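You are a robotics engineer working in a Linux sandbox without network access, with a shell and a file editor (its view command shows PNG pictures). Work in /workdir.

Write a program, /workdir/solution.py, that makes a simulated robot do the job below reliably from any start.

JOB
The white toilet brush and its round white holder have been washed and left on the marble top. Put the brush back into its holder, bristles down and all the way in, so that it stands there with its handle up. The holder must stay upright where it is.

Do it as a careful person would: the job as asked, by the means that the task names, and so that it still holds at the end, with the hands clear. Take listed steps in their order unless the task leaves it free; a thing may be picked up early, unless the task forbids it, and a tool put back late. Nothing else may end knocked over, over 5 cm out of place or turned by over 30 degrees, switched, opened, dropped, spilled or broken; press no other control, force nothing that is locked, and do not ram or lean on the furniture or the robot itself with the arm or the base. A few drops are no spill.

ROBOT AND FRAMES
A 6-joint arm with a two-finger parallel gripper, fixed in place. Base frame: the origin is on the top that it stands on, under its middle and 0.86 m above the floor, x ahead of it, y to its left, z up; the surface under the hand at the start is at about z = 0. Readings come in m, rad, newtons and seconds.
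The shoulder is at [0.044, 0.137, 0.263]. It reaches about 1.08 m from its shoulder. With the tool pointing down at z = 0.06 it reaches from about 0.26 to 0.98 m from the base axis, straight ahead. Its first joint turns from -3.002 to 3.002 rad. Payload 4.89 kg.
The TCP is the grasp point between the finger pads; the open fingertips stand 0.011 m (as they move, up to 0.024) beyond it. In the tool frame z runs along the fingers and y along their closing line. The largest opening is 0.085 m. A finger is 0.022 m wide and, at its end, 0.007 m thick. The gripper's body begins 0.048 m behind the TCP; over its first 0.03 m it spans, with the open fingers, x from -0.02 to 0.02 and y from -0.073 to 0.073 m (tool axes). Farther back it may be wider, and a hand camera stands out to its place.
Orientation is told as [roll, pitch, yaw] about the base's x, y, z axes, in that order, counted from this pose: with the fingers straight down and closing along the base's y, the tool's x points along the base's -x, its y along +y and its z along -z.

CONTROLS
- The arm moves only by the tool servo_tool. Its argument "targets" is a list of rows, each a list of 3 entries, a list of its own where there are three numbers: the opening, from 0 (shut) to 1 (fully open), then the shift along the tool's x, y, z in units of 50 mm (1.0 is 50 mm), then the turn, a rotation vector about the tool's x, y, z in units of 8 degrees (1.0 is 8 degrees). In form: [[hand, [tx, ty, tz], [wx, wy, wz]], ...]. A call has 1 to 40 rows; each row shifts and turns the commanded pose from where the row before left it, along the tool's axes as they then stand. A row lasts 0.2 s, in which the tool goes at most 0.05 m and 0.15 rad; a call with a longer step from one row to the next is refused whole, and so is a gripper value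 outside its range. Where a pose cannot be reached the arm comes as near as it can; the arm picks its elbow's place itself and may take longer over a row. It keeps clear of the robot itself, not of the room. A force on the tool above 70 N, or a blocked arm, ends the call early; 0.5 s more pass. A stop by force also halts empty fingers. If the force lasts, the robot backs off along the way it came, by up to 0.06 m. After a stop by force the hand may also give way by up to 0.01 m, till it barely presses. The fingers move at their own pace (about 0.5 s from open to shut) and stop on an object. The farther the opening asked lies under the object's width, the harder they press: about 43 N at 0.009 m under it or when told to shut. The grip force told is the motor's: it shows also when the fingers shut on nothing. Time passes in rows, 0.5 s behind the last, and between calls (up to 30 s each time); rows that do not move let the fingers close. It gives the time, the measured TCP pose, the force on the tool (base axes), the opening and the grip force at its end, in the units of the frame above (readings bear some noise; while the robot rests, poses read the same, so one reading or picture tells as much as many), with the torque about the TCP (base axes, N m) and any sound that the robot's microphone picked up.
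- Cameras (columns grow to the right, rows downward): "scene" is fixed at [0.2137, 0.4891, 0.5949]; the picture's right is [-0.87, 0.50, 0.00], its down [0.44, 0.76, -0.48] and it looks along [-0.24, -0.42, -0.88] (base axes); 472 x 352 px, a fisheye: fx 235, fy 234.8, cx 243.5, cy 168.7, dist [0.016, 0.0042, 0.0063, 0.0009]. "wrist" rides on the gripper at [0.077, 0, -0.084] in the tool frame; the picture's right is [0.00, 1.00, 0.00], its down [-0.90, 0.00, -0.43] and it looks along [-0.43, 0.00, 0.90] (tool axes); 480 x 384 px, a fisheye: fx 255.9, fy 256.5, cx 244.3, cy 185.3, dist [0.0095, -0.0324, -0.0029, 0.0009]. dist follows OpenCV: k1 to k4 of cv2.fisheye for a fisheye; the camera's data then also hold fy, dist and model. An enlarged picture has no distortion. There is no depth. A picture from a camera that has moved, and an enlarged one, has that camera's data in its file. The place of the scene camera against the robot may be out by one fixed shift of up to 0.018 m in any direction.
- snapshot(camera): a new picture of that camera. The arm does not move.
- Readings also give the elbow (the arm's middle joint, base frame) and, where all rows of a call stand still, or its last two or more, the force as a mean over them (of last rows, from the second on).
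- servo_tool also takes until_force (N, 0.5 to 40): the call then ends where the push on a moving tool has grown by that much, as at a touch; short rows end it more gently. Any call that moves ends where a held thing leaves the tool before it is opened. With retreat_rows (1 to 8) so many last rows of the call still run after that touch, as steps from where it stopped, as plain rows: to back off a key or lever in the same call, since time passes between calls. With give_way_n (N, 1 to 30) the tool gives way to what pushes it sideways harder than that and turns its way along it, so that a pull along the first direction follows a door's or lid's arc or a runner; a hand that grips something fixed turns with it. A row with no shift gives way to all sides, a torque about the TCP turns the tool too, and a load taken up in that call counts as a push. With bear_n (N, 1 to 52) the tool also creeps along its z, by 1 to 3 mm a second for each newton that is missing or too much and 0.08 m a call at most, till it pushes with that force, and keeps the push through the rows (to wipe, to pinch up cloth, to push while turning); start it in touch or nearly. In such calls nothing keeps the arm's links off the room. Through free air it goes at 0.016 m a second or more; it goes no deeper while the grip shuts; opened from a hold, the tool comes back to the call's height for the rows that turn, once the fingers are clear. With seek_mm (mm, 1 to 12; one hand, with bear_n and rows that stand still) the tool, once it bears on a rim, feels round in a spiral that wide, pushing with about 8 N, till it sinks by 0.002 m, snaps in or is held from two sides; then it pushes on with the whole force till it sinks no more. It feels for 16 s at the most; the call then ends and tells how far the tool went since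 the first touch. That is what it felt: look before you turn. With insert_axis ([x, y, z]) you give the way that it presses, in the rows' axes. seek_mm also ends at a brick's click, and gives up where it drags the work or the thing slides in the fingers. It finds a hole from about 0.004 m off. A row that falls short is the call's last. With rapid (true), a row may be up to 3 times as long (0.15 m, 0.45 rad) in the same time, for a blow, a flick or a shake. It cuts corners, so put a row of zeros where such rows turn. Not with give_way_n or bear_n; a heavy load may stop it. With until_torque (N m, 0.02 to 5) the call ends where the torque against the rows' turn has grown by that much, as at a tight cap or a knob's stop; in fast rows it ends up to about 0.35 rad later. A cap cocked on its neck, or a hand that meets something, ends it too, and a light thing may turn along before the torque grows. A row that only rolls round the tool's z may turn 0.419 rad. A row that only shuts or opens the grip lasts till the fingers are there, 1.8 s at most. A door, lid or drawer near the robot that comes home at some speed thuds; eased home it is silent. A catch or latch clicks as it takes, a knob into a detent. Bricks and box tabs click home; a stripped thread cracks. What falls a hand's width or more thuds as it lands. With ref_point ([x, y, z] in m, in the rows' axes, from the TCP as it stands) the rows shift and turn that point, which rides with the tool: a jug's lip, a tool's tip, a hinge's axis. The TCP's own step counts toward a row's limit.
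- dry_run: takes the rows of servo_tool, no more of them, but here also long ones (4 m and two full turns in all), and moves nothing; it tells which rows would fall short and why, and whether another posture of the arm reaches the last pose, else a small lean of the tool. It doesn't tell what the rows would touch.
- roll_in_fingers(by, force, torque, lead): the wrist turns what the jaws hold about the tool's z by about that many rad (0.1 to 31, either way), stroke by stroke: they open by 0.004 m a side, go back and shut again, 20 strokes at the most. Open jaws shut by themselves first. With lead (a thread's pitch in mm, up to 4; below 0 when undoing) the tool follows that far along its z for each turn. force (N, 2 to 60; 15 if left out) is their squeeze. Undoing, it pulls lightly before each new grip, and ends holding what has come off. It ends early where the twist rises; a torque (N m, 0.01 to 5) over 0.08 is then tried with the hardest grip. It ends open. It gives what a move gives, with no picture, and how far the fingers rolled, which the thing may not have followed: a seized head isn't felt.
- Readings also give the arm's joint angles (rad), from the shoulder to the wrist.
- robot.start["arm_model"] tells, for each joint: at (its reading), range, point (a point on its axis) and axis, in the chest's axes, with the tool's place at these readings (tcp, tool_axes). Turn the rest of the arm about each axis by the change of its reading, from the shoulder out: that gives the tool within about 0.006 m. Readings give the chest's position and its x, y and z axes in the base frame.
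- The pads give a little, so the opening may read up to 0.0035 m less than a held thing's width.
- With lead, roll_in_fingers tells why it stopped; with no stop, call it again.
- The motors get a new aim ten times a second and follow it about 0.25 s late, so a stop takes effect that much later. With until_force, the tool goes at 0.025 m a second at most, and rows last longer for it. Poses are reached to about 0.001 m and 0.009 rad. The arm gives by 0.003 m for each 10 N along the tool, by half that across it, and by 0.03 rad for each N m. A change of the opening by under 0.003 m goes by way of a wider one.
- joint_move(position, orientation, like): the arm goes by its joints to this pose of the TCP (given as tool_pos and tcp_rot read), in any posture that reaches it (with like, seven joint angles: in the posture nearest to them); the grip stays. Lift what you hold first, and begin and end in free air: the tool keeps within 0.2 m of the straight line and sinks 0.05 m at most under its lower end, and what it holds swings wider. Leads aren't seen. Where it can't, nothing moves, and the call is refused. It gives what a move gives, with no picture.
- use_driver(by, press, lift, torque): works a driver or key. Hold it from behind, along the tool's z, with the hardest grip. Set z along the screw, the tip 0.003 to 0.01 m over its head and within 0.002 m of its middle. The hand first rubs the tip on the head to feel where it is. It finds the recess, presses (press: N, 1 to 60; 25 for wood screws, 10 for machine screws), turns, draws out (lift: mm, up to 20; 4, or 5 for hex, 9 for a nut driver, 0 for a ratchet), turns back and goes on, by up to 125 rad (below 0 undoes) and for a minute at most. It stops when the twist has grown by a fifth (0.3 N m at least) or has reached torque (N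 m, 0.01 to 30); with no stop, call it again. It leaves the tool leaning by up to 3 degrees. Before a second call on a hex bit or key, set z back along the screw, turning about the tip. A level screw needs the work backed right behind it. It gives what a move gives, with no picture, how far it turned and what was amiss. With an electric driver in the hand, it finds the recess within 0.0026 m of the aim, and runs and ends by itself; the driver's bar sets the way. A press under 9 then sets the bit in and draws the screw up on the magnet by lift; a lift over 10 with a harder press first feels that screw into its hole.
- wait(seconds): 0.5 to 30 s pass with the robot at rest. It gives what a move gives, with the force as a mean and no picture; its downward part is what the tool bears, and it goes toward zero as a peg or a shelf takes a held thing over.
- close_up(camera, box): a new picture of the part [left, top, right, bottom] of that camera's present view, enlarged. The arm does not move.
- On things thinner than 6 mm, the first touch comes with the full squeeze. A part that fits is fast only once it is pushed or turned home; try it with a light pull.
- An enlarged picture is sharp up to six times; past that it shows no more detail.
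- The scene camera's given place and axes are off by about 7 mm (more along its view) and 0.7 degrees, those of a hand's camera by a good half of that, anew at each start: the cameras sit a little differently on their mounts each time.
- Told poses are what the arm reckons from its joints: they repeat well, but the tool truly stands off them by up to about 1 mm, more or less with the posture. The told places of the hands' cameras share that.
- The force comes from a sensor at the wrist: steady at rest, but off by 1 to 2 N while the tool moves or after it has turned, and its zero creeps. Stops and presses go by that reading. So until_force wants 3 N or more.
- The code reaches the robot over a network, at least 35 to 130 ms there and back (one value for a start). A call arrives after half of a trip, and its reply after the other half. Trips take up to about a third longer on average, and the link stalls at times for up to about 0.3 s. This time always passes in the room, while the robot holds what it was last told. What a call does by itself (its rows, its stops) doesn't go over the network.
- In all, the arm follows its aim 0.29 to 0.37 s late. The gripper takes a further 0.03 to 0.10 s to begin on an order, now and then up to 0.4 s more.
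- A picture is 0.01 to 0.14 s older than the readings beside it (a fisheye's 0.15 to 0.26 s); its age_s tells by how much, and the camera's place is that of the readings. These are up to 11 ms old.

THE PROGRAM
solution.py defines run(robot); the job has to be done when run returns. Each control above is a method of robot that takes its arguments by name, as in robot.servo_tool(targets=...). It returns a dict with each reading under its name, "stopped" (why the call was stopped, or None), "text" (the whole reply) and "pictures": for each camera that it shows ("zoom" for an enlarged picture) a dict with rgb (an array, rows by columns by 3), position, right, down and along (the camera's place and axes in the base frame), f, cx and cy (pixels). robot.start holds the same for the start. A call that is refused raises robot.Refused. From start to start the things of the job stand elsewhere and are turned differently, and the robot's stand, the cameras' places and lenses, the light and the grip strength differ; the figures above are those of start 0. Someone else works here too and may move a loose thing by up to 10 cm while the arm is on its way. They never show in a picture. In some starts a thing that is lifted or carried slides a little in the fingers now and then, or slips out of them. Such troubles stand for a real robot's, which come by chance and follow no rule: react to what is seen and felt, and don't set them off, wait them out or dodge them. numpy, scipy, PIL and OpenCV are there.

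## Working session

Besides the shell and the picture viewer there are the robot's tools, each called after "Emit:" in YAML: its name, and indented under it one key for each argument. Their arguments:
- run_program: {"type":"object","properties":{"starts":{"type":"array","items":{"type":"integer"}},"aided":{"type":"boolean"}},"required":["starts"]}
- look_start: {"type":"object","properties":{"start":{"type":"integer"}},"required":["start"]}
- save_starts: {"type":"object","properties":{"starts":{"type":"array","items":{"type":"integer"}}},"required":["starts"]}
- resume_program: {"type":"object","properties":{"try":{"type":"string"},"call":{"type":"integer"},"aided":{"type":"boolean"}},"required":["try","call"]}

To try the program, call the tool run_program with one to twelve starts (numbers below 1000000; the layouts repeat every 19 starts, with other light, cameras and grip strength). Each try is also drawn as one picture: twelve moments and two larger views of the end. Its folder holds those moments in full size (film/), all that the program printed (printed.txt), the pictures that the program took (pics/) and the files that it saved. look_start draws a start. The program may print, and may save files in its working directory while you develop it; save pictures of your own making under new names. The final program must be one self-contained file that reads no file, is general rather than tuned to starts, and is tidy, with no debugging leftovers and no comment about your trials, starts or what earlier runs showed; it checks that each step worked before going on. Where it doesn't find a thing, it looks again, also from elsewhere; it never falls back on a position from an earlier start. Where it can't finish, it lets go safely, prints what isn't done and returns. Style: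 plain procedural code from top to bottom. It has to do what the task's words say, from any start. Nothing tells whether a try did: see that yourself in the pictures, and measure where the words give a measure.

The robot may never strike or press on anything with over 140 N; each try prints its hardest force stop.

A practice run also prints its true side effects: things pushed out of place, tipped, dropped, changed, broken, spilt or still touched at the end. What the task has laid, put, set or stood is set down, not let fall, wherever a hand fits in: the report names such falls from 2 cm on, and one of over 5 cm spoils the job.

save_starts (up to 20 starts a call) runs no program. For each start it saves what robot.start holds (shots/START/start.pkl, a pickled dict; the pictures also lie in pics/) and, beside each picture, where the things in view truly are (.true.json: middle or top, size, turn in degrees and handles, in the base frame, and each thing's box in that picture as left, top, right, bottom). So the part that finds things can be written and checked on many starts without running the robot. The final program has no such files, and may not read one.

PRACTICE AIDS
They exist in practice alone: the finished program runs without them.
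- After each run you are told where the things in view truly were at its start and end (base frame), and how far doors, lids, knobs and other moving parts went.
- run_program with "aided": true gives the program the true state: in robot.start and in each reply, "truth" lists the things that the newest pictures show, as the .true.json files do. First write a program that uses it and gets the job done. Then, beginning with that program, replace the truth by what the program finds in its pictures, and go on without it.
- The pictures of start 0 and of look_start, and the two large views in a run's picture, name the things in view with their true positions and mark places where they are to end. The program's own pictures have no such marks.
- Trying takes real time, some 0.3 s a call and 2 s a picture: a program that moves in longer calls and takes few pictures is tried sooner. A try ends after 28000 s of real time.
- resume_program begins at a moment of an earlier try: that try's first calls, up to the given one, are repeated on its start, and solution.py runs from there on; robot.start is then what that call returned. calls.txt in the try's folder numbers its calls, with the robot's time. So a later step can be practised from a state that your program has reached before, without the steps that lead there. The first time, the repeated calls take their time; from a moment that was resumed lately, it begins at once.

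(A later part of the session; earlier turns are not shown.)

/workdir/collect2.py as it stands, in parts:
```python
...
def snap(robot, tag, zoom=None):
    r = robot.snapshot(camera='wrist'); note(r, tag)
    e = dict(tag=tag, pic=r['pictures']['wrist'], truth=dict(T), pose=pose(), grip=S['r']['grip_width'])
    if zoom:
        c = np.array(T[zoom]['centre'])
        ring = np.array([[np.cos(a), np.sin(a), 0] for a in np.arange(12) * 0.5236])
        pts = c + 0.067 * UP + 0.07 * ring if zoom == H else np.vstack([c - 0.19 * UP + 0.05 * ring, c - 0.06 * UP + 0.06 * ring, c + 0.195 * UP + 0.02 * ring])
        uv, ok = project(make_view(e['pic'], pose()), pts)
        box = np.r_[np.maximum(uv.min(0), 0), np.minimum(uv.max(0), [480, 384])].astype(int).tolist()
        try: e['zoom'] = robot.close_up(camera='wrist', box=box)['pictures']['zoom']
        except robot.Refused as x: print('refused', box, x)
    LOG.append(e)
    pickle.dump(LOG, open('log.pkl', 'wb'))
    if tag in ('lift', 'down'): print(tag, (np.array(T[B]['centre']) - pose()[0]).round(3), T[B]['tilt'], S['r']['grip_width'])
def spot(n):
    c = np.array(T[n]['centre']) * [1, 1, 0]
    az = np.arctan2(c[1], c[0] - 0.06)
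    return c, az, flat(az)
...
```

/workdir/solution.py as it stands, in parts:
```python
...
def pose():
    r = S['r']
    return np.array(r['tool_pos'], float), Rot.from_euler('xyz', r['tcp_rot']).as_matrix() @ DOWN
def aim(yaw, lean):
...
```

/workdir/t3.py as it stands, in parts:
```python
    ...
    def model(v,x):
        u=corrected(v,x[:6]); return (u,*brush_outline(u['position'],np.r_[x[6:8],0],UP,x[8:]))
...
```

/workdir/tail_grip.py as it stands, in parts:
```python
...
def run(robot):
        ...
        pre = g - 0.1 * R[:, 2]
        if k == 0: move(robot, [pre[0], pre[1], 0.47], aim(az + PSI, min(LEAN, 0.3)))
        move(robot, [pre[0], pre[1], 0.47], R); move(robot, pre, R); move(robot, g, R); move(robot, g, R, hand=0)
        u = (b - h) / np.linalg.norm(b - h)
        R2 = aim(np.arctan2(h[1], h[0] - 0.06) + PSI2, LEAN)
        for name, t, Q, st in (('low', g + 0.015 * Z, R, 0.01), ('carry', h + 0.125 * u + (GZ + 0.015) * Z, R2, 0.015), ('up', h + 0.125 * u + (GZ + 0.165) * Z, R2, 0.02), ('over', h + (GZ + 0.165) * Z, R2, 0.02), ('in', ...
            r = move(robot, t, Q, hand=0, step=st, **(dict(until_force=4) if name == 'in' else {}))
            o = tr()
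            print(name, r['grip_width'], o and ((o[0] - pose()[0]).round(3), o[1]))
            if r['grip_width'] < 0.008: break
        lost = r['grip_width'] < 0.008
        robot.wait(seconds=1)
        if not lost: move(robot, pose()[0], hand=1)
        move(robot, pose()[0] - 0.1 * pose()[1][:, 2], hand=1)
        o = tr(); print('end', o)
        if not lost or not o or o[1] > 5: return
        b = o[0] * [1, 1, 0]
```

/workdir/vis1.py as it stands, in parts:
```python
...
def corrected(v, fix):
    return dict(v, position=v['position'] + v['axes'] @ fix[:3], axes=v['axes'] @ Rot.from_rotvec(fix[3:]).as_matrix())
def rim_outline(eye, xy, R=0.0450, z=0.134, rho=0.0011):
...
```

View /workdir/pics/m.png

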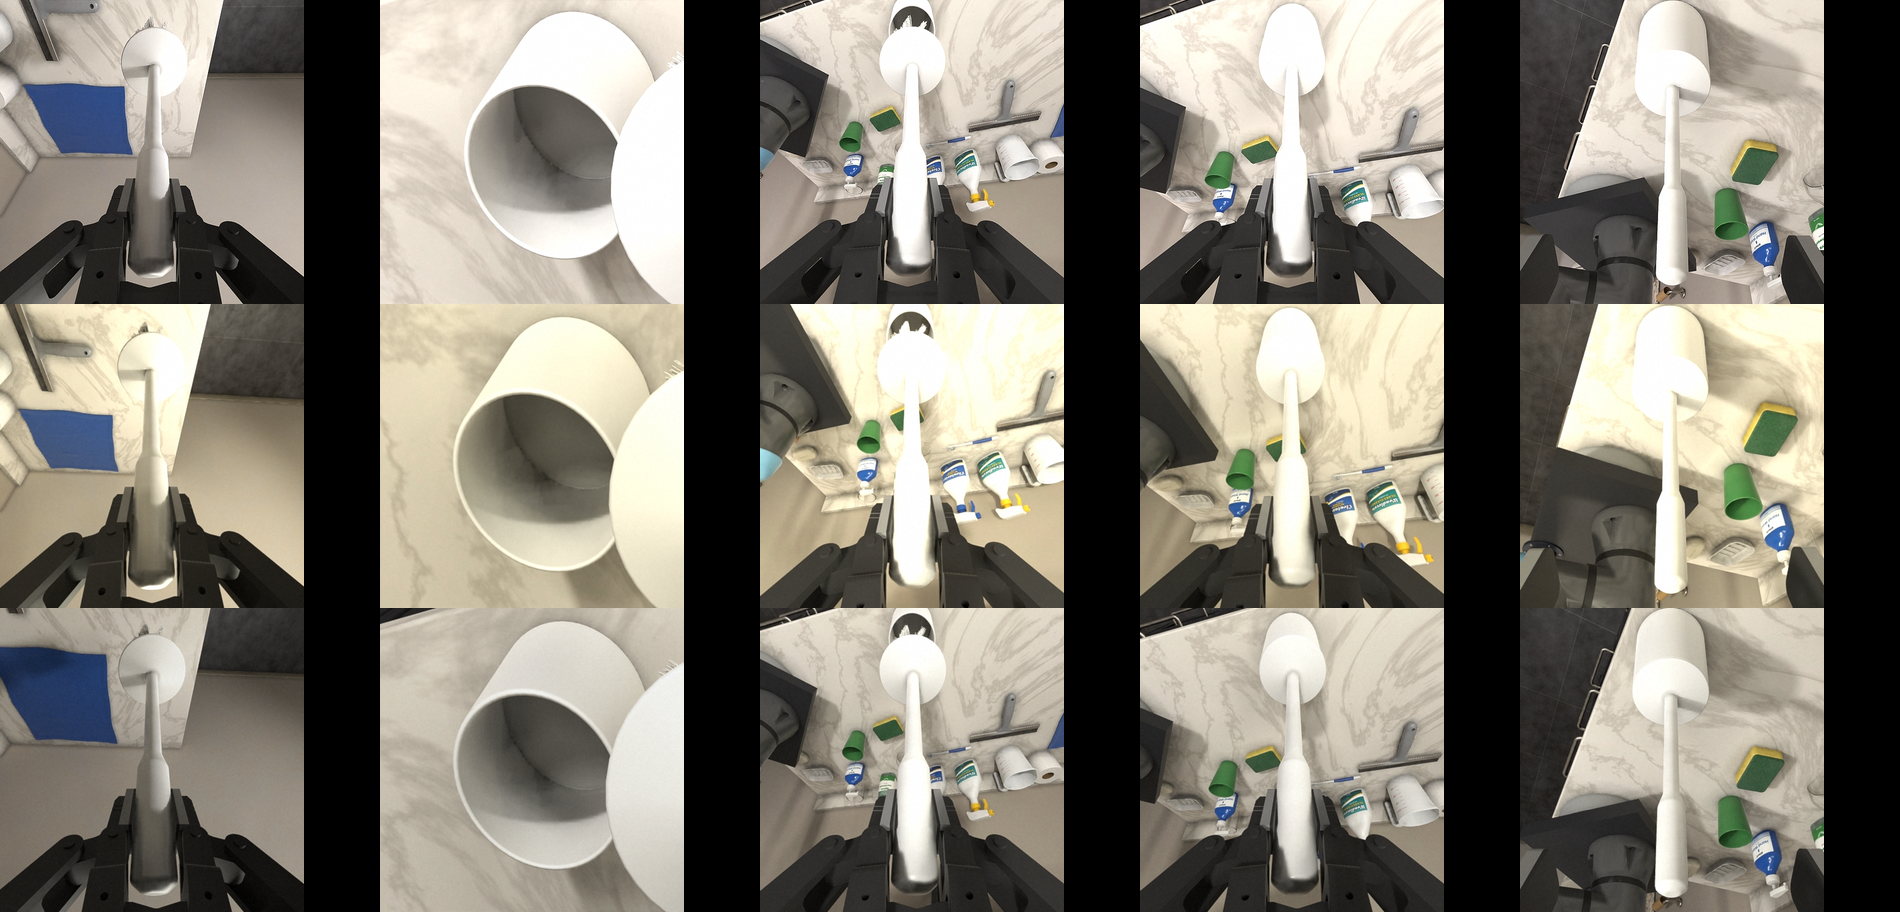

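```bash
cd /workdir && cat > core.py <<'E'
"""Put the toilet brush back into its holder.

Both things are found by laying their outlines over the wrist camera's pictures.
A brush pose is (foot, axis): the middle of its bristle end and the unit vector
from there up the handle. The holder's place is the middle of its base.
"""
import cv2
import numpy as np
from scipy import ndimage
from scipy.spatial.transform import Rotation

UP = np.array([0.0, 0.0, 1.0])
FINGERS_DOWN = np.diag([-1.0, 1.0, -1.0])

# Rounded rings, as (radius, height, radius of the rounding), in metres.
RIM = (0.045, 0.134, 0.0011)
LID = (0.0447, 0.1278, 0.0016)
HANDLE_END = (0.007, 0.3795, 0.001)
# Shaft, shoulder and grip, as (low end, its radius, high end, its radius, points).
HANDLE = ((0.145, 0.0075, 0.2864, 0.0075, 16),
          (0.2864, 0.0075, 0.299, 0.012, 4),
          (0.299, 0.012, 0.372, 0.012, 16))

GRIP_AT = 0.342       # where the fingers take the handle, from the foot
SEAT = 0.0075         # height of the foot when the lid rests on the rim
CARRY = 0.04          # height of the foot on the way over the top
OVER_RIM = 0.17       # height of the foot on the way over the rim
BESIDE = 0.115        # distance from the holder at which the brush is raised
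HOVER = 0.1           # distance from which the fingers go down to the handle
TRAVEL = 0.46         # height at which the empty hand clears the brush


# ---------------------------------------------------------------- geometry

def unit(a):
    return a / (np.linalg.norm(a, axis=-1, keepdims=True) + 1e-12)


def dot(a, b):
    return (a * b).sum(-1, keepdims=True)


def level(heading):
    return np.stack([np.cos(heading), np.sin(heading), np.zeros_like(heading)], -1)


def ground(p):
    return p * [1, 1, 0]


def wrap(angle):
    return (angle + np.pi) % (2 * np.pi) - np.pi


def tilt(axis):
    return np.arccos(np.clip(axis[2], -1, 1))


def turn_onto(a, b):
    """The shortest rotation that takes direction a to direction b."""
    return Rotation.from_rotvec(unit(np.cross(a, b)) * np.arccos(np.clip(a @ b, -1, 1))).as_matrix()


def aim(heading, lean):
    """Tool axes with the fingers down, their tips leaning towards the heading."""
    return Rotation.from_euler('yz', [-lean, heading]).as_matrix() @ FINGERS_DOWN


def circle(middle, radius):
    return middle + radius * level(np.arange(12) * np.pi / 6)


def patch(middle, half, step):
    """A level square grid of points."""
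    x, y = np.meshgrid(*[np.arange(-half, half + 1e-6, step)] * 2)
    return middle + np.column_stack([x.ravel(), y.ravel(), np.zeros(x.size)])


# ---------------------------------------------------------------- the arm

def tool_pose(job):
    now = job['now']
    return (np.array(now['tool_pos'], float),
            Rotation.from_euler('xyz', now['tcp_rot']).as_matrix() @ FINGERS_DOWN)


def bearing(job, p):
    """The heading from the arm's first joint to a point."""
    d = p - job['robot'].start['arm_model']['point'][0]
    return np.arctan2(d[1], d[0])


def rows_through(job, poses, step, turn):
    """Servo rows along straight lines through the given tool poses."""
    p0, R0 = tool_pose(job)
    rows = []
    for p, R in poses:
        w = Rotation.from_matrix(R0.T @ R).as_rotvec()
        n = int(np.ceil(max(np.linalg.norm(p - p0) / step, np.linalg.norm(w) / turn, 1)))
        for i in range(n):
            axes = R0 @ Rotation.from_rotvec(w * i / n).as_matrix()
            rows.append([job['hand'], ((p - p0) @ axes / n / 0.05).tolist(),
                         (w / n / np.radians(8)).tolist()])
        p0, R0 = p, R
    return rows


def reachable(job, poses):
    try:
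        return not job['robot'].dry_run(targets=rows_through(job, poses, 0.15, 0.7))['would fall short']
    except job['robot'].Refused:
        return False


def move(job, p, R, step=0.04, turn=0.13, **options):
    """Go straight to a tool pose and come to rest; tell whether it was reached."""
    rows = rows_through(job, [(p, R)], step, turn) + [[job['hand'], [0, 0, 0], [0, 0, 0]]] * 2
    for i in range(0, len(rows), 40):
        job['now'] = job['robot'].servo_tool(targets=rows[i:i + 40], **options)
        if job['now']['stopped']:
            job['now'] = job['robot'].wait(seconds=0.5)
            return False
    return np.linalg.norm(tool_pose(job)[0] - p) < 0.006


def visit(job, p, R):
    return reachable(job, [(p, R)]) and move(job, p, R)


def set_hand(job, opening):
    job['hand'] = opening
    job['now'] = job['robot'].servo_tool(targets=[[opening, [0, 0, 0], [0, 0, 0]]] * 2)


def holding(job):
    return job['hand'] == 0 and job['now']['grip_width'] > 0.008


# ---------------------------------------------------------------- pictures

def make_view(picture):
    grey = picture['rgb'].astype(np.float32).mean(2)
    return dict(picture, grey=cv2.GaussianBlur(grey, (0, 0), 0.8),
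                axes=np.array([picture['right'], picture['down'], picture['along']], float).T)


def remounted(view, error):
    """The view with its camera shifted and turned on the mount (camera axes)."""
    return dict(view, position=view['position'] + view['axes'] @ error[:3],
                axes=view['axes'] @ Rotation.from_rotvec(error[3:]).as_matrix())


def project(view, points):
    """Pixels of the points, and which of them are in the picture."""
    x, y, z = np.moveaxis((points - view['position']) @ view['axes'], -1, 0)
    if view.get('model') == 'fisheye':
        r = np.hypot(x, y) + 1e-9
        angle = np.arctan2(r, z)
        scale = angle * np.polyval([*view['dist'][::-1], 1], angle ** 2) / r
        ahead = angle < 0.98
    else:
        scale = 1 / np.maximum(z, 1e-3)
        ahead = z > 0.01
    u = view['cx'] + view['f'] * scale * x
    v = view['cy'] + view.get('fy', view['f']) * scale * y
    rows, columns = view['grey'].shape
    return np.stack([u, v], -1), ahead & (u > 2) & (u < columns - 3) & (v > 2) & (v < rows - 3)


def sample(image, pixels):
    return ndimage.map_coordinates(image, [pixels[..., 1], pixels[..., 0]], order=1, mode='nearest')


def look(job, points):
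    """An enlarged wrist picture that takes in the given points."""
    p, R = tool_pose(job)
    pixels = project(job['lens'], (points - p) @ R)[0]
    size = np.array(job['lens']['grey'].shape[::-1])
    low = np.clip(pixels.min(0), 0, size - 40)
    high = np.clip(pixels.max(0), low + 40, size)
    reply = job['robot'].close_up(camera='wrist', box=[int(k) for k in (*low, *high)])
    return remounted(make_view(reply['pictures']['zoom']), job['mount'])


def behind_hand(view, points):
    """Which points the open gripper hides from the wrist camera."""
    p, R = view['tool']
    eye = (view['position'] - p) @ R
    ray = (points - p) @ R - eye
    hidden = np.zeros(points.shape[:-1], bool)
    for x in (0.014, -0.014):
        k = (x - eye[0]) / np.minimum(ray[..., 0], -1e-6)
        y, z = np.abs(eye[1] + k * ray[..., 1]), eye[2] + k * ray[..., 2]
        hidden |= (k < 1) & ((z < -0.04) | ((z < 0.018) & (y > 0.038)))
    return hidden


# ---------------------------------------------------------------- outlines
# An outline is (points, outward normals) as seen from an eye. Places may come in batches.

def rim_outline(eye, base, every=1):
    radius, height, rounding = RIM
    out = level(np.arange(0, 60, every) * np.pi / 30)
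    ring = base[..., None, :] + height * UP + radius * out
    normals = unit(np.cross(np.cross(UP, out), eye - ring))
    return (np.concatenate([ring + rounding * normals, ring - rounding * normals], -2),
            np.concatenate([normals, -normals], -2))


def brush_outline(eye, foot, axis, every=1):
    foot, axis = foot[..., None, :], axis[..., None, :]
    high = dot(eye - foot, axis)
    near = unit(eye - foot - high * axis)
    far = dot(eye - foot, near)
    side = np.cross(axis, near)
    points, normals = [], []
    for z0, r0, z1, r1, n in HANDLE:
        k = (np.arange(0, n, every)[:, None] + 0.5) / n
        z, r, slope = z0 + k * (z1 - z0), r0 + k * (r1 - r0), (r1 - r0) / (z1 - z0)
        c = np.clip((r + slope * (high - z)) / (far + 1e-9), -0.95, 0.95)
        for sign in (1, -1):
            out = c * near + sign * np.sqrt(1 - c * c) * side
            points.append(foot + z * axis + r * out)
            normals.append(unit(out - slope * axis))
    for (radius, z, rounding), arc in ((LID, np.linspace(-2.8, 2.8, 48)),
                                       (HANDLE_END, np.pi + np.linspace(-1.3, 1.3, 14))):
        out = np.cos(arc[::every, None]) * near + np.sin(arc[::every, None]) * side
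        ring = foot + z * axis + radius * out
        normal = unit(np.cross(np.cross(axis, out), eye - ring))
        normal *= np.sign(dot(normal, out))
        points.append(ring + rounding * normal)
        normals.append(normal)
    return np.concatenate(points, -2), np.concatenate(normals, -2)


def agreement(view, points, normals, blur=1.5):
    """How well the picture's edges run along each outline: 1 at best, 0 by chance."""
    soft = cv2.GaussianBlur(view['grey'], (0, 0), blur)
    slope = np.dstack(np.gradient(soft)[::-1])
    slope /= np.linalg.norm(slope, axis=2, keepdims=True) + 1.0 / blur
    pixels, seen = project(view, points)
    across = unit(project(view, points + 0.001 * normals)[0] - pixels)
    u, v = np.moveaxis(np.rint(pixels * seen[..., None]).astype(int), -1, 0)
    found = slope[v, u]
    score = np.abs(dot(found, across)) - np.abs(dot(found, across[..., ::-1] * [1, -1]))
    return (score[..., 0] * seen).mean(-1)


def trace(view, points, normals, reach, bright):
    """The strongest edge across each outline point: pixel, metres per pixel, weight."""
    pixels, seen = project(view, points)
    across = (project(view, points + 0.001 * normals)[0] - pixels) / 0.001
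    steps = np.arange(-reach, reach + 1e-6, 0.0001)
    line = pixels[:, None] + steps[:, None] * across[:, None]
    one = unit(across)[:, None]
    fall = sample(view['grey'], line - one) - sample(view['grey'], line + one)
    fall = fall if bright else np.abs(fall)
    k, strength = fall.argmax(1), fall.max(1)
    good = seen & (k > 0) & (k < len(steps) - 1) & (strength > 3)
    return line[np.arange(len(k)), k], across / (dot(across, across) + 1e-9), good * np.minimum(strength / 10, 1)


def fit(views, model, guess, spread, bright):
    """Fit model(view, x) -> (view, points, normals); give x and each view's matched share."""
    x = guess
    prior = 1 / np.square(spread)
    for reach in (0.006, 0.004, 0.003, 0.0015, 0.001):
        edges, scales, weight = map(np.concatenate, zip(*[trace(*model(v, x), reach, bright) for v in views]))

        def misses(x):
            pixels = np.concatenate([project(*model(v, x)[:2])[0] for v in views])
            return ((pixels - edges) * scales).sum(1)

        miss = misses(x)
        J = np.array([(misses(x + 1e-5 * d) - miss) / 1e-5 for d in np.eye(len(x))]).T
        for _ in range(5):
            k = weight / (1 + (miss / max(reach / 4, 0.0003)) ** 2) ** 2 / 0.0007 ** 2
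            x = x - np.linalg.solve(J.T * k @ J + np.diag(prior), J.T * k @ miss + prior * (x - guess))
            miss = misses(x)
    return x, (weight * (np.abs(miss) < 0.0006)).reshape(len(views), -1).mean(1)


# ---------------------------------------------------------------- finding things

def front_edge(views):
    """The line where the bright top meets the dark floor: (origin, inward, along) or None."""
    inward = level(np.radians(np.arange(0, 360, 2.0)))[:, None, None]
    gaps = np.arange(0.0, 0.45, 0.01)
    runs = np.arange(-1.0, 1.0, 0.025)
    line = -gaps[:, None, None] * inward + runs[:, None] * np.cross(UP, inward)
    votes = False
    for view in views:
        sides = []
        for offset in (0.015, -0.015, -0.06):
            points = line + offset * inward
            pixels, seen = project(view, points)
            sides.append(np.where(seen & ~behind_hand(view, points), sample(view['grey'], pixels), np.nan))
        votes = votes | (sides[0] > 1.6 * np.fmax(sides[1], sides[2]) + 20)
    total = ndimage.uniform_filter(votes.sum(2).astype(float), 3, mode=('wrap', 'nearest'))
    i, j = np.unravel_index(total.argmax(), total.shape)
    if votes[i, j].sum() < 20:
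        return None
    normal = inward[i, 0, 0]
    return -gaps[j] * normal, normal, np.cross(UP, normal) * np.sign(votes[i, j] @ runs)


def find_top(job):
    """Look for the top's front edge, so that the hand can keep away from wall and shelf."""
    p, R = tool_pose(job)
    move(job, ground(p) + 0.42 * UP, R, until_force=8)
    views = []
    for heading in (None, 0.0, -0.8, 0.8, -1.6):
        if heading is None or visit(job, ground(p) + [-0.11, 0, 0.44], aim(heading, -0.45)):
            picture = job['robot'].snapshot(camera='wrist')['pictures']['wrist']
            views.append(dict(make_view(picture), tool=tool_pose(job)))
            edge = front_edge(views) if heading is not None else None
            if edge:
                return edge
    return None


def survey(job, spot, stations):
    """Look down on the top from one station after another until spot finds its thing."""
    origin, inward, along = job['top']
    for run, turn in stations:
        middle = origin + 0.18 * inward + run * along
        heading = np.arctan2(inward[1], inward[0]) + turn
        if any(visit(job, middle + TRAVEL * UP, aim(heading, lean)) for lean in (0.0, 0.2)):
            places = patch(middle, 0.3, 0.004)
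            places = places[np.abs((places - origin) @ inward - 0.21) < 0.2]
            found = spot(job, places)
            if found is not None:
                return found
    return None


def is_hollow(view, bases):
    """Whether a rim at each place would be pale and ring a darker inside."""
    rim = sample(view['grey'], project(view, circle(bases[:, None] + RIM[1] * UP, RIM[0]))[0])
    inside = sample(view['grey'], project(view, circle(bases[:, None] + RIM[1] * UP, 0.03))[0])
    pale = np.median(rim, 1)
    return (np.percentile(inside, 20, axis=1) < 0.8 * pale) & (pale > 0.75 * np.median(view['grey']))


def rim_model(view, base):
    return (view, *rim_outline(view['position'], base))


def spot_holder(job, places):
    """The empty holder at one of the places, as (base, enlarged view), or None."""
    view = look(job, circle(places[::7, None] + RIM[1] * UP, 0.055).reshape(-1, 3))
    score = agreement(view, *rim_outline(view['position'], places, 3), blur=1.0) * is_hollow(view, places)
    if score.max() < 0.15:
        return None
    base = places[score.argmax()]
    view = look(job, circle(base + RIM[1] * UP, 0.065))
    base, share = fit([view], rim_model, base, [0.02, 0.02, 0.005], True)
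    return (base, view) if share[0] > 0.4 and abs(base[2]) < 0.025 else None


def holder_near(job, base):
    return spot_holder(job, patch(ground(base), 0.12, 0.003))


def brush_bounds(foot, axis):
    return np.vstack([circle(foot + LID[1] * axis, 0.06), circle(foot + (HANDLE_END[1] + 0.005) * axis, 0.02)])


def fit_brush(job, foot, axis, whole=None):
    """The exact pose of a brush that is about at the given one, or None."""
    lid = foot + LID[1] * axis
    sideways = turn_onto(UP, axis)[:, :2]
    views = [whole or look(job, brush_bounds(foot, axis)), look(job, circle(lid, 0.065))]

    def pose(x):
        direction = unit(axis + sideways @ x[3:])
        return x[:3] - LID[1] * direction, direction

    x, share = fit(views, lambda v, x: (v, *brush_outline(v['position'], *pose(x))),
                   np.r_[lid, 0, 0], [0.01, 0.01, 0.005, 0.05, 0.05], False)
    return pose(x) if share[0] > 0.33 else None


def spot_brush(job, places):
    """The pose of a brush that stands at one of the places, or None."""
    view = look(job, np.vstack([circle(places[::7, None] + LID[1] * UP, 0.055).reshape(-1, 3),
                                places.mean(0) + HANDLE_END[1] * UP]))
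    score = agreement(view, *brush_outline(view['position'], places, UP, 2))
    if score.max() < 0.2:
        return None
    return fit_brush(job, places[score.argmax()], UP)


def brush_near(job, foot, axis):
    """Measure the brush where it was last seen, or else look for it round that place."""
    view = look(job, brush_bounds(foot, axis))
    axes = unit(patch(axis, 0.1, 0.01))
    feet = foot + LID[1] * (axis - axes)
    k = agreement(view, *brush_outline(view['position'], feet, axes), blur=2.5).argmax()
    return fit_brush(job, feet[k], axes[k], view) or spot_brush(job, patch(ground(foot), 0.12, 0.003))


def measure_hold(job):
    """See how the brush sits in the fingers now, allowing for a slide and a swing."""
    if not holding(job):
        return False
    p, R = tool_pose(job)
    foot, axis = job['hold']
    view = look(job, brush_bounds(p + R @ foot, R @ axis))
    slide, swing = (a.reshape(-1, 1) for a in np.meshgrid(np.arange(-0.01, 0.06, 0.002), np.arange(-0.3, 0.3, 0.01)))
    swung = Rotation.from_matrix(R) * Rotation.from_rotvec(swing * [0, 1, 0])
    feet, axes = p + swung.apply(foot - slide * axis), swung.apply(axis)
    k = agreement(view, *brush_outline(view['position'], feet, axes)).argmax()
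    brush = fit_brush(job, feet[k], axes[k], view)
    if brush:
        job['hold'] = (brush[0] - p) @ R, brush[1] @ R
    return brush is not None


def calibrate(job, base):
    """Work out how the wrist camera sits on its mount from several views of the rim."""
    heading = bearing(job, base)
    views = []
    for out, back, height, turn, lean in ((0.1, 0.0, 0.45, 0.0, 0.0), (0.12, 0.06, 0.52, -1.57, 0.4),
                                          (0.15, 0.0, 0.45, -2.9, 0.25), (0.12, 0.0, 0.44, -1.57, 0.0)):
        p = ground(base) + out * level(heading) - back * level(heading + turn) + height * UP
        found = visit(job, p, aim(heading + turn, lean)) and holder_near(job, base)
        if found:
            views.append(dict(found[1], base=found[0]))
    if len(views) < 3:
        return None
    # To first order each view's error is linear in the mount's shift and turn.
    A = np.vstack([np.hstack([-v['axes'], -np.cross(v['axes'].T, v['base'] + RIM[1] * UP - v['position']).T,
                              np.eye(3)[:, :2]]) for v in views]) / 0.0007
    b = np.concatenate([v['base'] for v in views]) / 0.0007
    x = np.linalg.solve(A.T @ A + np.diag(1 / np.square([0.004] * 3 + [0.007] * 3 + [10, 10])), A.T @ b)
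    if np.abs(A @ x - b).max() > 4:
        return None
    job['mount'] = job['mount'] + x[:6]
    return np.r_[x[6:], 0]


def find_holder(job):
    for _ in range(3):
        found = survey(job, spot_holder, ((0.5, 0), (0.72, 0), (0.45, -0.6), (0.6, 0.6)))
        base = calibrate(job, found[0]) if found else None
        if base is not None:
            return base
    return None


def find_brush(job):
    return survey(job, spot_brush, ((0.7, 0), (0.5, 0), (0.76, 0.6), (0.6, 0.6), (0.45, -0.6)))


# ---------------------------------------------------------------- handling the brush

def upright_pose(hold, foot, heading):
    """The tool pose in which the held brush hangs straight down with its foot at a point."""
    R = turn_onto(aim(heading, 0) @ hold[1], UP) @ aim(heading, 0)
    return foot - R @ hold[0], R


def held_foot(job):
    p, R = tool_pose(job)
    return p + R @ job['hold'][0]


def short_of_holder(job, foot, distance):
    """The point on the top at most that far from the holder, on the line from the foot."""
    away = ground(foot - job['holder'])
    return ground(job['holder']) + unit(away) * np.clip(np.linalg.norm(away), BESIDE, distance)


def in_holder(job, brush):
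    return np.linalg.norm(ground(brush[0] - job['holder'])) < 0.025


def is_home(job, brush):
    return in_holder(job, brush) and tilt(brush[1]) < 0.026 and abs(brush[0][2] - SEAT) < 0.004


def grasp_poses(brush, heading, lean):
    """The tool poses over and on the handle."""
    foot, axis = brush
    R = turn_onto(UP, axis) @ aim(heading, lean)
    p = foot + GRIP_AT * axis
    return [(p - HOVER * R[:, 2], R), (p, R)]


def plan(job, brush):
    """The straightest grasp that is in reach all the way: (heading, lean, heading at the holder)."""
    foot, holder = brush[0], ground(job['holder'])
    for lean in (0.05, 0.15, 0.25, 0.4):
        for turn in (-1.6, -2.1):
            there = bearing(job, holder) + turn
            for heading in (bearing(job, foot) + turn, bearing(job, foot)):
                over, (p, R) = grasp_poses(brush, heading, lean)
                hold = (foot - p) @ R, brush[1] @ R
                way = [over, (p, R)]
                if not in_holder(job, brush):
                    beside = short_of_holder(job, foot, BESIDE)
                    way += [(p + CARRY * UP, R)]
                    way += [upright_pose(hold, q, there) for q in (
                        short_of_holder(job, foot, 0.25) + CARRY * UP, beside + CARRY * UP,
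                        beside + (OVER_RIM + 0.02) * UP, holder + (OVER_RIM + 0.02) * UP, holder)]
                if reachable(job, way):
                    return heading, lean, there
    return None


def grasp(job, brush):
    """Take the standing brush by the top of its handle."""
    for _ in range(4):
        way = plan(job, brush)
        if not way:
            return False
        heading, lean, job['heading'] = way
        move(job, *grasp_poses(brush, heading, lean)[0])
        before, brush = brush, brush_near(job, *brush)
        if not brush:
            return False
        if np.linalg.norm(brush[0] - before[0]) > 0.012:
            continue
        over, on = grasp_poses(brush, heading, lean)
        move(job, *over)
        there = move(job, *on, until_force=5) and fit_brush(job, *brush)
        if there and np.linalg.norm(there[0] + GRIP_AT * there[1] - on[0]) < 0.006:
            set_hand(job, 0)
            p, R = tool_pose(job)
            job['hold'] = (there[0] - p) @ R, there[1] @ R
            return holding(job)
        move(job, *over)
    return False


def held_well(job):
    """Whether the brush is still in the fingers with enough handle above them."""
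    return measure_hold(job) and np.linalg.norm(job['hold'][0]) < GRIP_AT + 0.02


def carry_to(job, foot, **options):
    pose = upright_pose(job['hold'], foot, job['heading'])
    return move(job, *pose, step=0.012, turn=0.1, **options) and holding(job)


def see_holder(job):
    found = holder_near(job, job['holder'])
    if found:
        job['holder'] = found[0]
    return found is not None


def bring_over_holder(job):
    """Carry the brush low to the holder, measure both side by side and lift it over the rim."""
    p, R = tool_pose(job)
    if not (move(job, p + CARRY * UP, R, step=0.01) and held_well(job)):
        return False
    for distance in (0.25, BESIDE, BESIDE):
        goal = short_of_holder(job, held_foot(job), distance) + CARRY * UP
        if np.linalg.norm(goal - held_foot(job)) > 0.008 or distance > BESIDE:
            if not (carry_to(job, goal) and held_well(job) and see_holder(job)):
                return False
    return (carry_to(job, ground(held_foot(job)) + OVER_RIM * UP) and measure_hold(job)
            and carry_to(job, ground(job['holder']) + OVER_RIM * UP))


def lower_into_holder(job):
    """Lower the brush until it touches, then ease the lid round until it sinks into the rim."""
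    holder = ground(job['holder'])
    if carry_to(job, holder + 0.03 * UP, until_force=4):
        carry_to(job, holder + 0.02 * UP, until_force=3)
        carry_to(job, holder, until_force=3)
    measure_hold(job)
    return holding(job) and held_foot(job)[2] < 0.025


def let_go(job):
    """Open the hand and draw it back up to where it clears everything."""
    set_hand(job, 1)
    p, R = tool_pose(job)
    move(job, p - max(TRAVEL - 0.02 - p[2], 0) * R[:, 2] / -R[2, 2], R, step=0.02)


def set_down(job):
    """Stand a brush that is still held on the top, clear of the holder."""
    foot = held_foot(job)
    R = tool_pose(job)[1]
    job['heading'] = np.arctan2(-R[0, 1], R[1, 1])
    if np.linalg.norm(ground(foot - job['holder'])) < BESIDE - 0.01:
        carry_to(job, ground(foot) + OVER_RIM * UP)
        carry_to(job, ground(job['holder']) + 0.15 * job['top'][2] + OVER_RIM * UP)
    if holding(job):
        carry_to(job, ground(held_foot(job)) - 0.01 * UP, until_force=3)


def step_back(job):
    """Take the hand well away from the holder, with the camera on it."""
    for turn in (-2.0, -2.6, -1.4):
        heading = bearing(job, job['holder']) + turn
        if visit(job, ground(job['holder']) - 0.12 * level(heading) + TRAVEL * UP, aim(heading, 0.35)):
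            return


# ---------------------------------------------------------------- the job

def run(robot):
    job = {'robot': robot, 'now': robot.start, 'hand': 1, 'mount': np.zeros(6)}
    p, R = tool_pose(job)
    lens = make_view(robot.start['pictures']['wrist'])
    job['lens'] = dict(lens, position=(lens['position'] - p) @ R, axes=R.T @ lens['axes'])

    job['top'] = find_top(job)
    if job['top'] is None:
        print('Not done: the front edge of the marble top was not found; nothing was moved.')
        return
    job['holder'] = find_holder(job)
    if job['holder'] is None:
        print('Not done: the holder was not found; nothing was moved.')
        return

    brush = None
    for _ in range(8):
        brush = brush or find_brush(job)
        if not brush:
            print('Not done: the brush was not found, so it is not in its holder.')
            return
        lowered = (grasp(job, brush) and (in_holder(job, brush) or bring_over_holder(job))
                   and lower_into_holder(job))
        if holding(job) and not lowered:
            set_down(job)
        let_go(job)
        brush = None
        if lowered:
            step_back(job)
            brush = brush_near(job, ground(job['holder']) + SEAT * UP, UP)
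            if brush and is_home(job, brush):
                print('Done: the brush stands in its holder.')
                return
    print('Not done: the brush is not all the way in its holder.')
E
cat > dbg.py <<'E'


# ================= debug tail =================
import pickle
_LOG = []; _T = {}; _OUT = []
def _say(*a):
    if not _OUT: _OUT.append(open('out.txt', 'w'))
    print(*a, file=_OUT[0]); _OUT[0].flush()
def _fmt(x):
    if isinstance(x, np.ndarray): return str(np.round(x, 4).tolist()) if x.size < 9 else 'arr'
    if isinstance(x, dict): return '.'
    if isinstance(x, (tuple, list)): return '(' + ' '.join(_fmt(y) for y in x) + ')'
    if isinstance(x, float): return '%.3f' % x
    return str(x)
class _Rob:
    def __init__(s, r): s.r = r; s.start = r.start; s.Refused = r.Refused
    def __getattr__(s, n):
        f = getattr(s.r, n)
        def g(**k):
            r = f(**k)
            t = r.get('truth')
            if t and r.get('pictures'):
                for o in (t['things'] if isinstance(t, dict) else t):
                    if o['name'].startswith('toilet brush') and 'centre' in o: _T[o['name'][7:]] = (o['centre'], o.get('tilt'))
            if r.get('stopped'): _say('      STOP', r['clock'], r['stopped'][:90], r['ft_force'], r['grip_width'])
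            if r.get('pictures'): _LOG.append(dict(pic=list(r['pictures'].values())[0], truth=dict(_T), now=_J[0]['now'], mount=_J[0]['mount']))
            return r
        return g
_J = [None]
def _wrap(name, state=False):
    f = globals()[name]
    def g(*a, **k):
        if a and isinstance(a[0], dict) and 'robot' in a[0]: _J[0] = a[0]
        r = f(*a, **k); j = _J[0]
        if name == 'fit': _say('      fit', _fmt(r[1]), 'pic', len(_LOG) - 1)
        elif name == 'agreement': _say('      agr %.2f' % r.max(), 'pic', len(_LOG) - 1)
        else: _say(j['now']['clock'], name, _fmt(r), *(['foot', _fmt(held_foot(j)), 'hold', _fmt(j['hold']), j['now']['grip_width']] if state and 'hold' in j else []), *([_T] if state is not None and _T else []))
        return r
    globals()[name] = g
for _n in 'fit agreement find_top plan let_go step_back'.split(): _wrap(_n, None)
for _n in 'spot_holder fit_brush calibrate spot_fallen'.split():
    if _n in globals(): _wrap(_n)
for _n in 'measure_hold grasp carry_to lower_into_holder set_down stand_up ease_in'.split():
    if _n in globals(): _wrap(_n, True)
_run = run
def run(robot):
    try: _run(_Rob(robot))
    finally: pickle.dump(_LOG, open('log.pkl', 'wb'))
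E
cat core.py dbg.py > solution.py; python -c "import solution"; grep -h -A3 "dry_run" runs/00[67]*/calls.txt | head -5; grep -rh "fall short" runs/*/printed.txt | head -3 | cut -c1-600
```

```text
3 4.9 s dry_run
4 5.0 s dry_run
5 5.0 s dry_run
6 5.1 s dry_run
7 5.1 s dry_run
['stopped', 'text', 'would fall short', 'truth', 'pictures']
```

Emit:
run_program:
  starts: [0,6]
  aided: true

```text
start 0: the program crashed; ended at 4 s after 3 calls; force stops 0; side effects: none; picture: runs/014_start0/film.png
truly, at the start (base frame, m): toilet brush middle [0.485, 0.393, 0.19], turned -149.0 degrees; glass spray trigger middle [0.756, 0.079, 0.225], turned to -0.0 degrees (shut 0.0, open 20.0); bathroom spray trigger middle [0.659, -0.03, 0.225], turned to -0.0 degrees (shut 0.0, open 20.0); glass spray middle [0.75, 0.043, 0.135], turned -100.0 degrees; toothbrush middle [0.626, 0.067, 0.008], turned -132.0 degrees; bathroom spray middle [0.643, -0.064, 0.135], turned -115.0 degrees; squeegee middle [0.686, 0.304, 0.012], turned -135.0 degrees; bud vase middle [0.481, -0.056, 0.075], turned -135.0 degrees; sponge middle [0.354, 0.042, 0.016]; toilet brush holder middle [0.238, 0.224, 0.068], turned 81.0 degrees; measuring jug middle [0.856, 0.177, 0.073], turned -75.0 degrees; lid middle [0.495, -0.226, 0.202], turned -135.0 degrees
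truly, at the end (base frame, m): toilet brush middle [0.485, 0.393, 0.19], turned -149.0 degrees; glass spray trigger middle [0.756, 0.079, 0.225], turned to -0.0 degrees (shut 0.0, open 20.0); bathroom spray trigger middle [0.659, -0.03, 0.225], turned to -0.0 degrees (shut 0.0, open 20.0); glass spray middle [0.75, 0.043, 0.135], turned -100.0 degrees; bathroom spray middle [0.643, -0.064, 0.135], turned -115.0 degrees; toothbrush middle [0.626, 0.067, 0.008], turned -132.0 degrees
truly, parts that move: glass spray trigger turns from 0 (shut) to 20 (open) degrees: -0 at the start, -0 to -0 on the way, -0 at the end; bathroom spray trigger turns from 0 (shut) to 20 (open) degrees: -0 at the start, -0 to -0 on the way, -0 at the end
Traceback (most recent call last):
  File "solution.py", line 687, in run
    try: _run(_Rob(robot))
         ~~~~^^^^^^^^^^^^^
  File "solution.py", line 613, in run
    job['top'] = find_top(job)
                 ~~~~~~~~^^^^^
  File "solution.py", line 674, in g
    r = f(*a, **k); j = _J[0]
  File "solution.py", line 313, in find_top
    if heading is None or visit(job, ground(p) + [-0.11, 0, 0.44], aim(heading, -0.45)):
                          ~~~~~^^^^^^^^^^^^^^^^^^^^^^^^^^^^^^^^^^^^^^^^^^^^^^^^^^^^^^^^
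  File "solution.py", line 127, in visit
    return reachable(job, [(p, R)]) and move(job, p, R)
           ~~~~~~~~~^^^^^^^^^^^^^^^
  File "solution.py", line 110, in reachable
    return not job['robot'].dry_run(targets=rows_through(job, poses, 0.15, 0.7))['would fall short']
               ~~~~~~~~~~~~~~~~~~~~~~~~~~~~~~~~~~~~~~~~~~~~~~~~~~~~~~~~~~~~~~~~~^^^^^^^^^^^^^^^^^^^^
KeyError: 'would fall short'

start 6: the program crashed; ended at 5 s after 3 calls; force stops 0; side effects: none; picture: runs/014_start6/film.png
truly, at the start (base frame, m): toilet brush middle [0.046, 0.771, 0.19], turned -108.0 degrees; toilet brush holder middle [0.055, 0.37, 0.068], turned 74.0 degrees
truly, at the end (base frame, m): toilet brush middle [0.046, 0.771, 0.19], turned -108.0 degrees
Traceback (most recent call last):
  File "solution.py", line 687, in run
    try: _run(_Rob(robot))
         ~~~~^^^^^^^^^^^^^
  File "solution.py", line 613, in run
    job['top'] = find_top(job)
                 ~~~~~~~~^^^^^
  File "solution.py", line 674, in g
    r = f(*a, **k); j = _J[0]
  File "solution.py", line 313, in find_top
    if heading is None or visit(job, ground(p) + [-0.11, 0, 0.44], aim(heading, -0.45)):
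                          ~~~~~^^^^^^^^^^^^^^^^^^^^^^^^^^^^^^^^^^^^^^^^^^^^^^^^^^^^^^^^
  File "solution.py", line 127, in visit
    return reachable(job, [(p, R)]) and move(job, p, R)
           ~~~~~~~~~^^^^^^^^^^^^^^^
  File "solution.py", line 110, in reachable
    return not job['robot'].dry_run(targets=rows_through(job, poses, 0.15, 0.7))['would fall short']
               ~~~~~~~~~~~~~~~~~~~~~~~~~~~~~~~~~~~~~~~~~~~~~~~~~~~~~~~~~~~~~~~~~^^^^^^^^^^^^^^^^^^^^
KeyError: 'would fall short'
```

```bash
cd /workdir && python - <<'E'
s=open('core.py').read()
s=s.replace("""        return not job['robot'].dry_run(targets=rows_through(job, poses, 0.15, 0.7))['would fall short']
    except job['robot'].Refused:
        return False
""","""        reply = job['robot'].dry_run(targets=rows_through(job, poses, 0.15, 0.7))
    except job['robot'].Refused:
        return False
    return 'every row is in reach' in reply['text']
""")
open('core.py','w').write(s)
s=open('dbg.py').read()
s=s.replace("            if r.get('stopped'):","            if n == 'dry_run' and 'every row' not in r['text']: _say('      DRY', len(k['targets']), r['text'][:160].replace('\\n', ' '))\n            if r.get('stopped'):")
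open('dbg.py','w').write(s)
E
cat core.py dbg.py > solution.py; wc -l core.py
```

```text
641 core.py
```

Emit:
run_program:
  starts: [0,6]
  aided: true

```text
start 0: the program ran to its end; ended at 69 s after 66 calls; force stops 0; side effects: none; picture: runs/015_start0/film.png
truly, at the start (base frame, m): toilet brush middle [0.485, 0.393, 0.19], turned -149.0 degrees; glass spray trigger middle [0.756, 0.079, 0.225], turned to -0.0 degrees (shut 0.0, open 20.0); bathroom spray trigger middle [0.659, -0.03, 0.225], turned to -0.0 degrees (shut 0.0, open 20.0); glass spray middle [0.75, 0.043, 0.135], turned -100.0 degrees; toothbrush middle [0.626, 0.067, 0.008], turned -132.0 degrees; bathroom spray middle [0.643, -0.064, 0.135], turned -115.0 degrees; squeegee middle [0.686, 0.304, 0.012], turned -135.0 degrees; bud vase middle [0.481, -0.056, 0.075], turned -135.0 degrees; sponge middle [0.354, 0.042, 0.016]; toilet brush holder middle [0.238, 0.224, 0.068], turned 81.0 degrees; measuring jug middle [0.856, 0.177, 0.073], turned -75.0 degrees; lid middle [0.495, -0.226, 0.202], turned -135.0 degrees
truly, at the end (base frame, m): toilet brush middle [0.239, 0.224, 0.198], turned -139.0 degrees; toilet brush holder middle [0.238, 0.224, 0.068], turned 81.0 degrees
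truly, parts that move: glass spray trigger turns from 0 (shut) to 20 (open) degrees: -0 at the start, -0 to -0 on the way, -0 at the end; bathroom spray trigger turns from 0 (shut) to 20 (open) degrees: -0 at the start, -0 to -0 on the way, -0 at the end
Done: the brush stands in its holder.

start 6: the program ran to its end; ended at 94 s after 92 calls; force stops 0; side effects: none; picture: runs/015_start6/film.png
truly, at the start (base frame, m): toilet brush middle [0.046, 0.771, 0.19], turned -108.0 degrees; toilet brush holder middle [0.055, 0.37, 0.068], turned 74.0 degrees
truly, at the end (base frame, m): toilet brush middle [0.056, 0.37, 0.198], turned -112.0 degrees; toilet brush holder middle [0.055, 0.37, 0.068], turned 74.0 degrees
Done: the brush stands in its holder.
```

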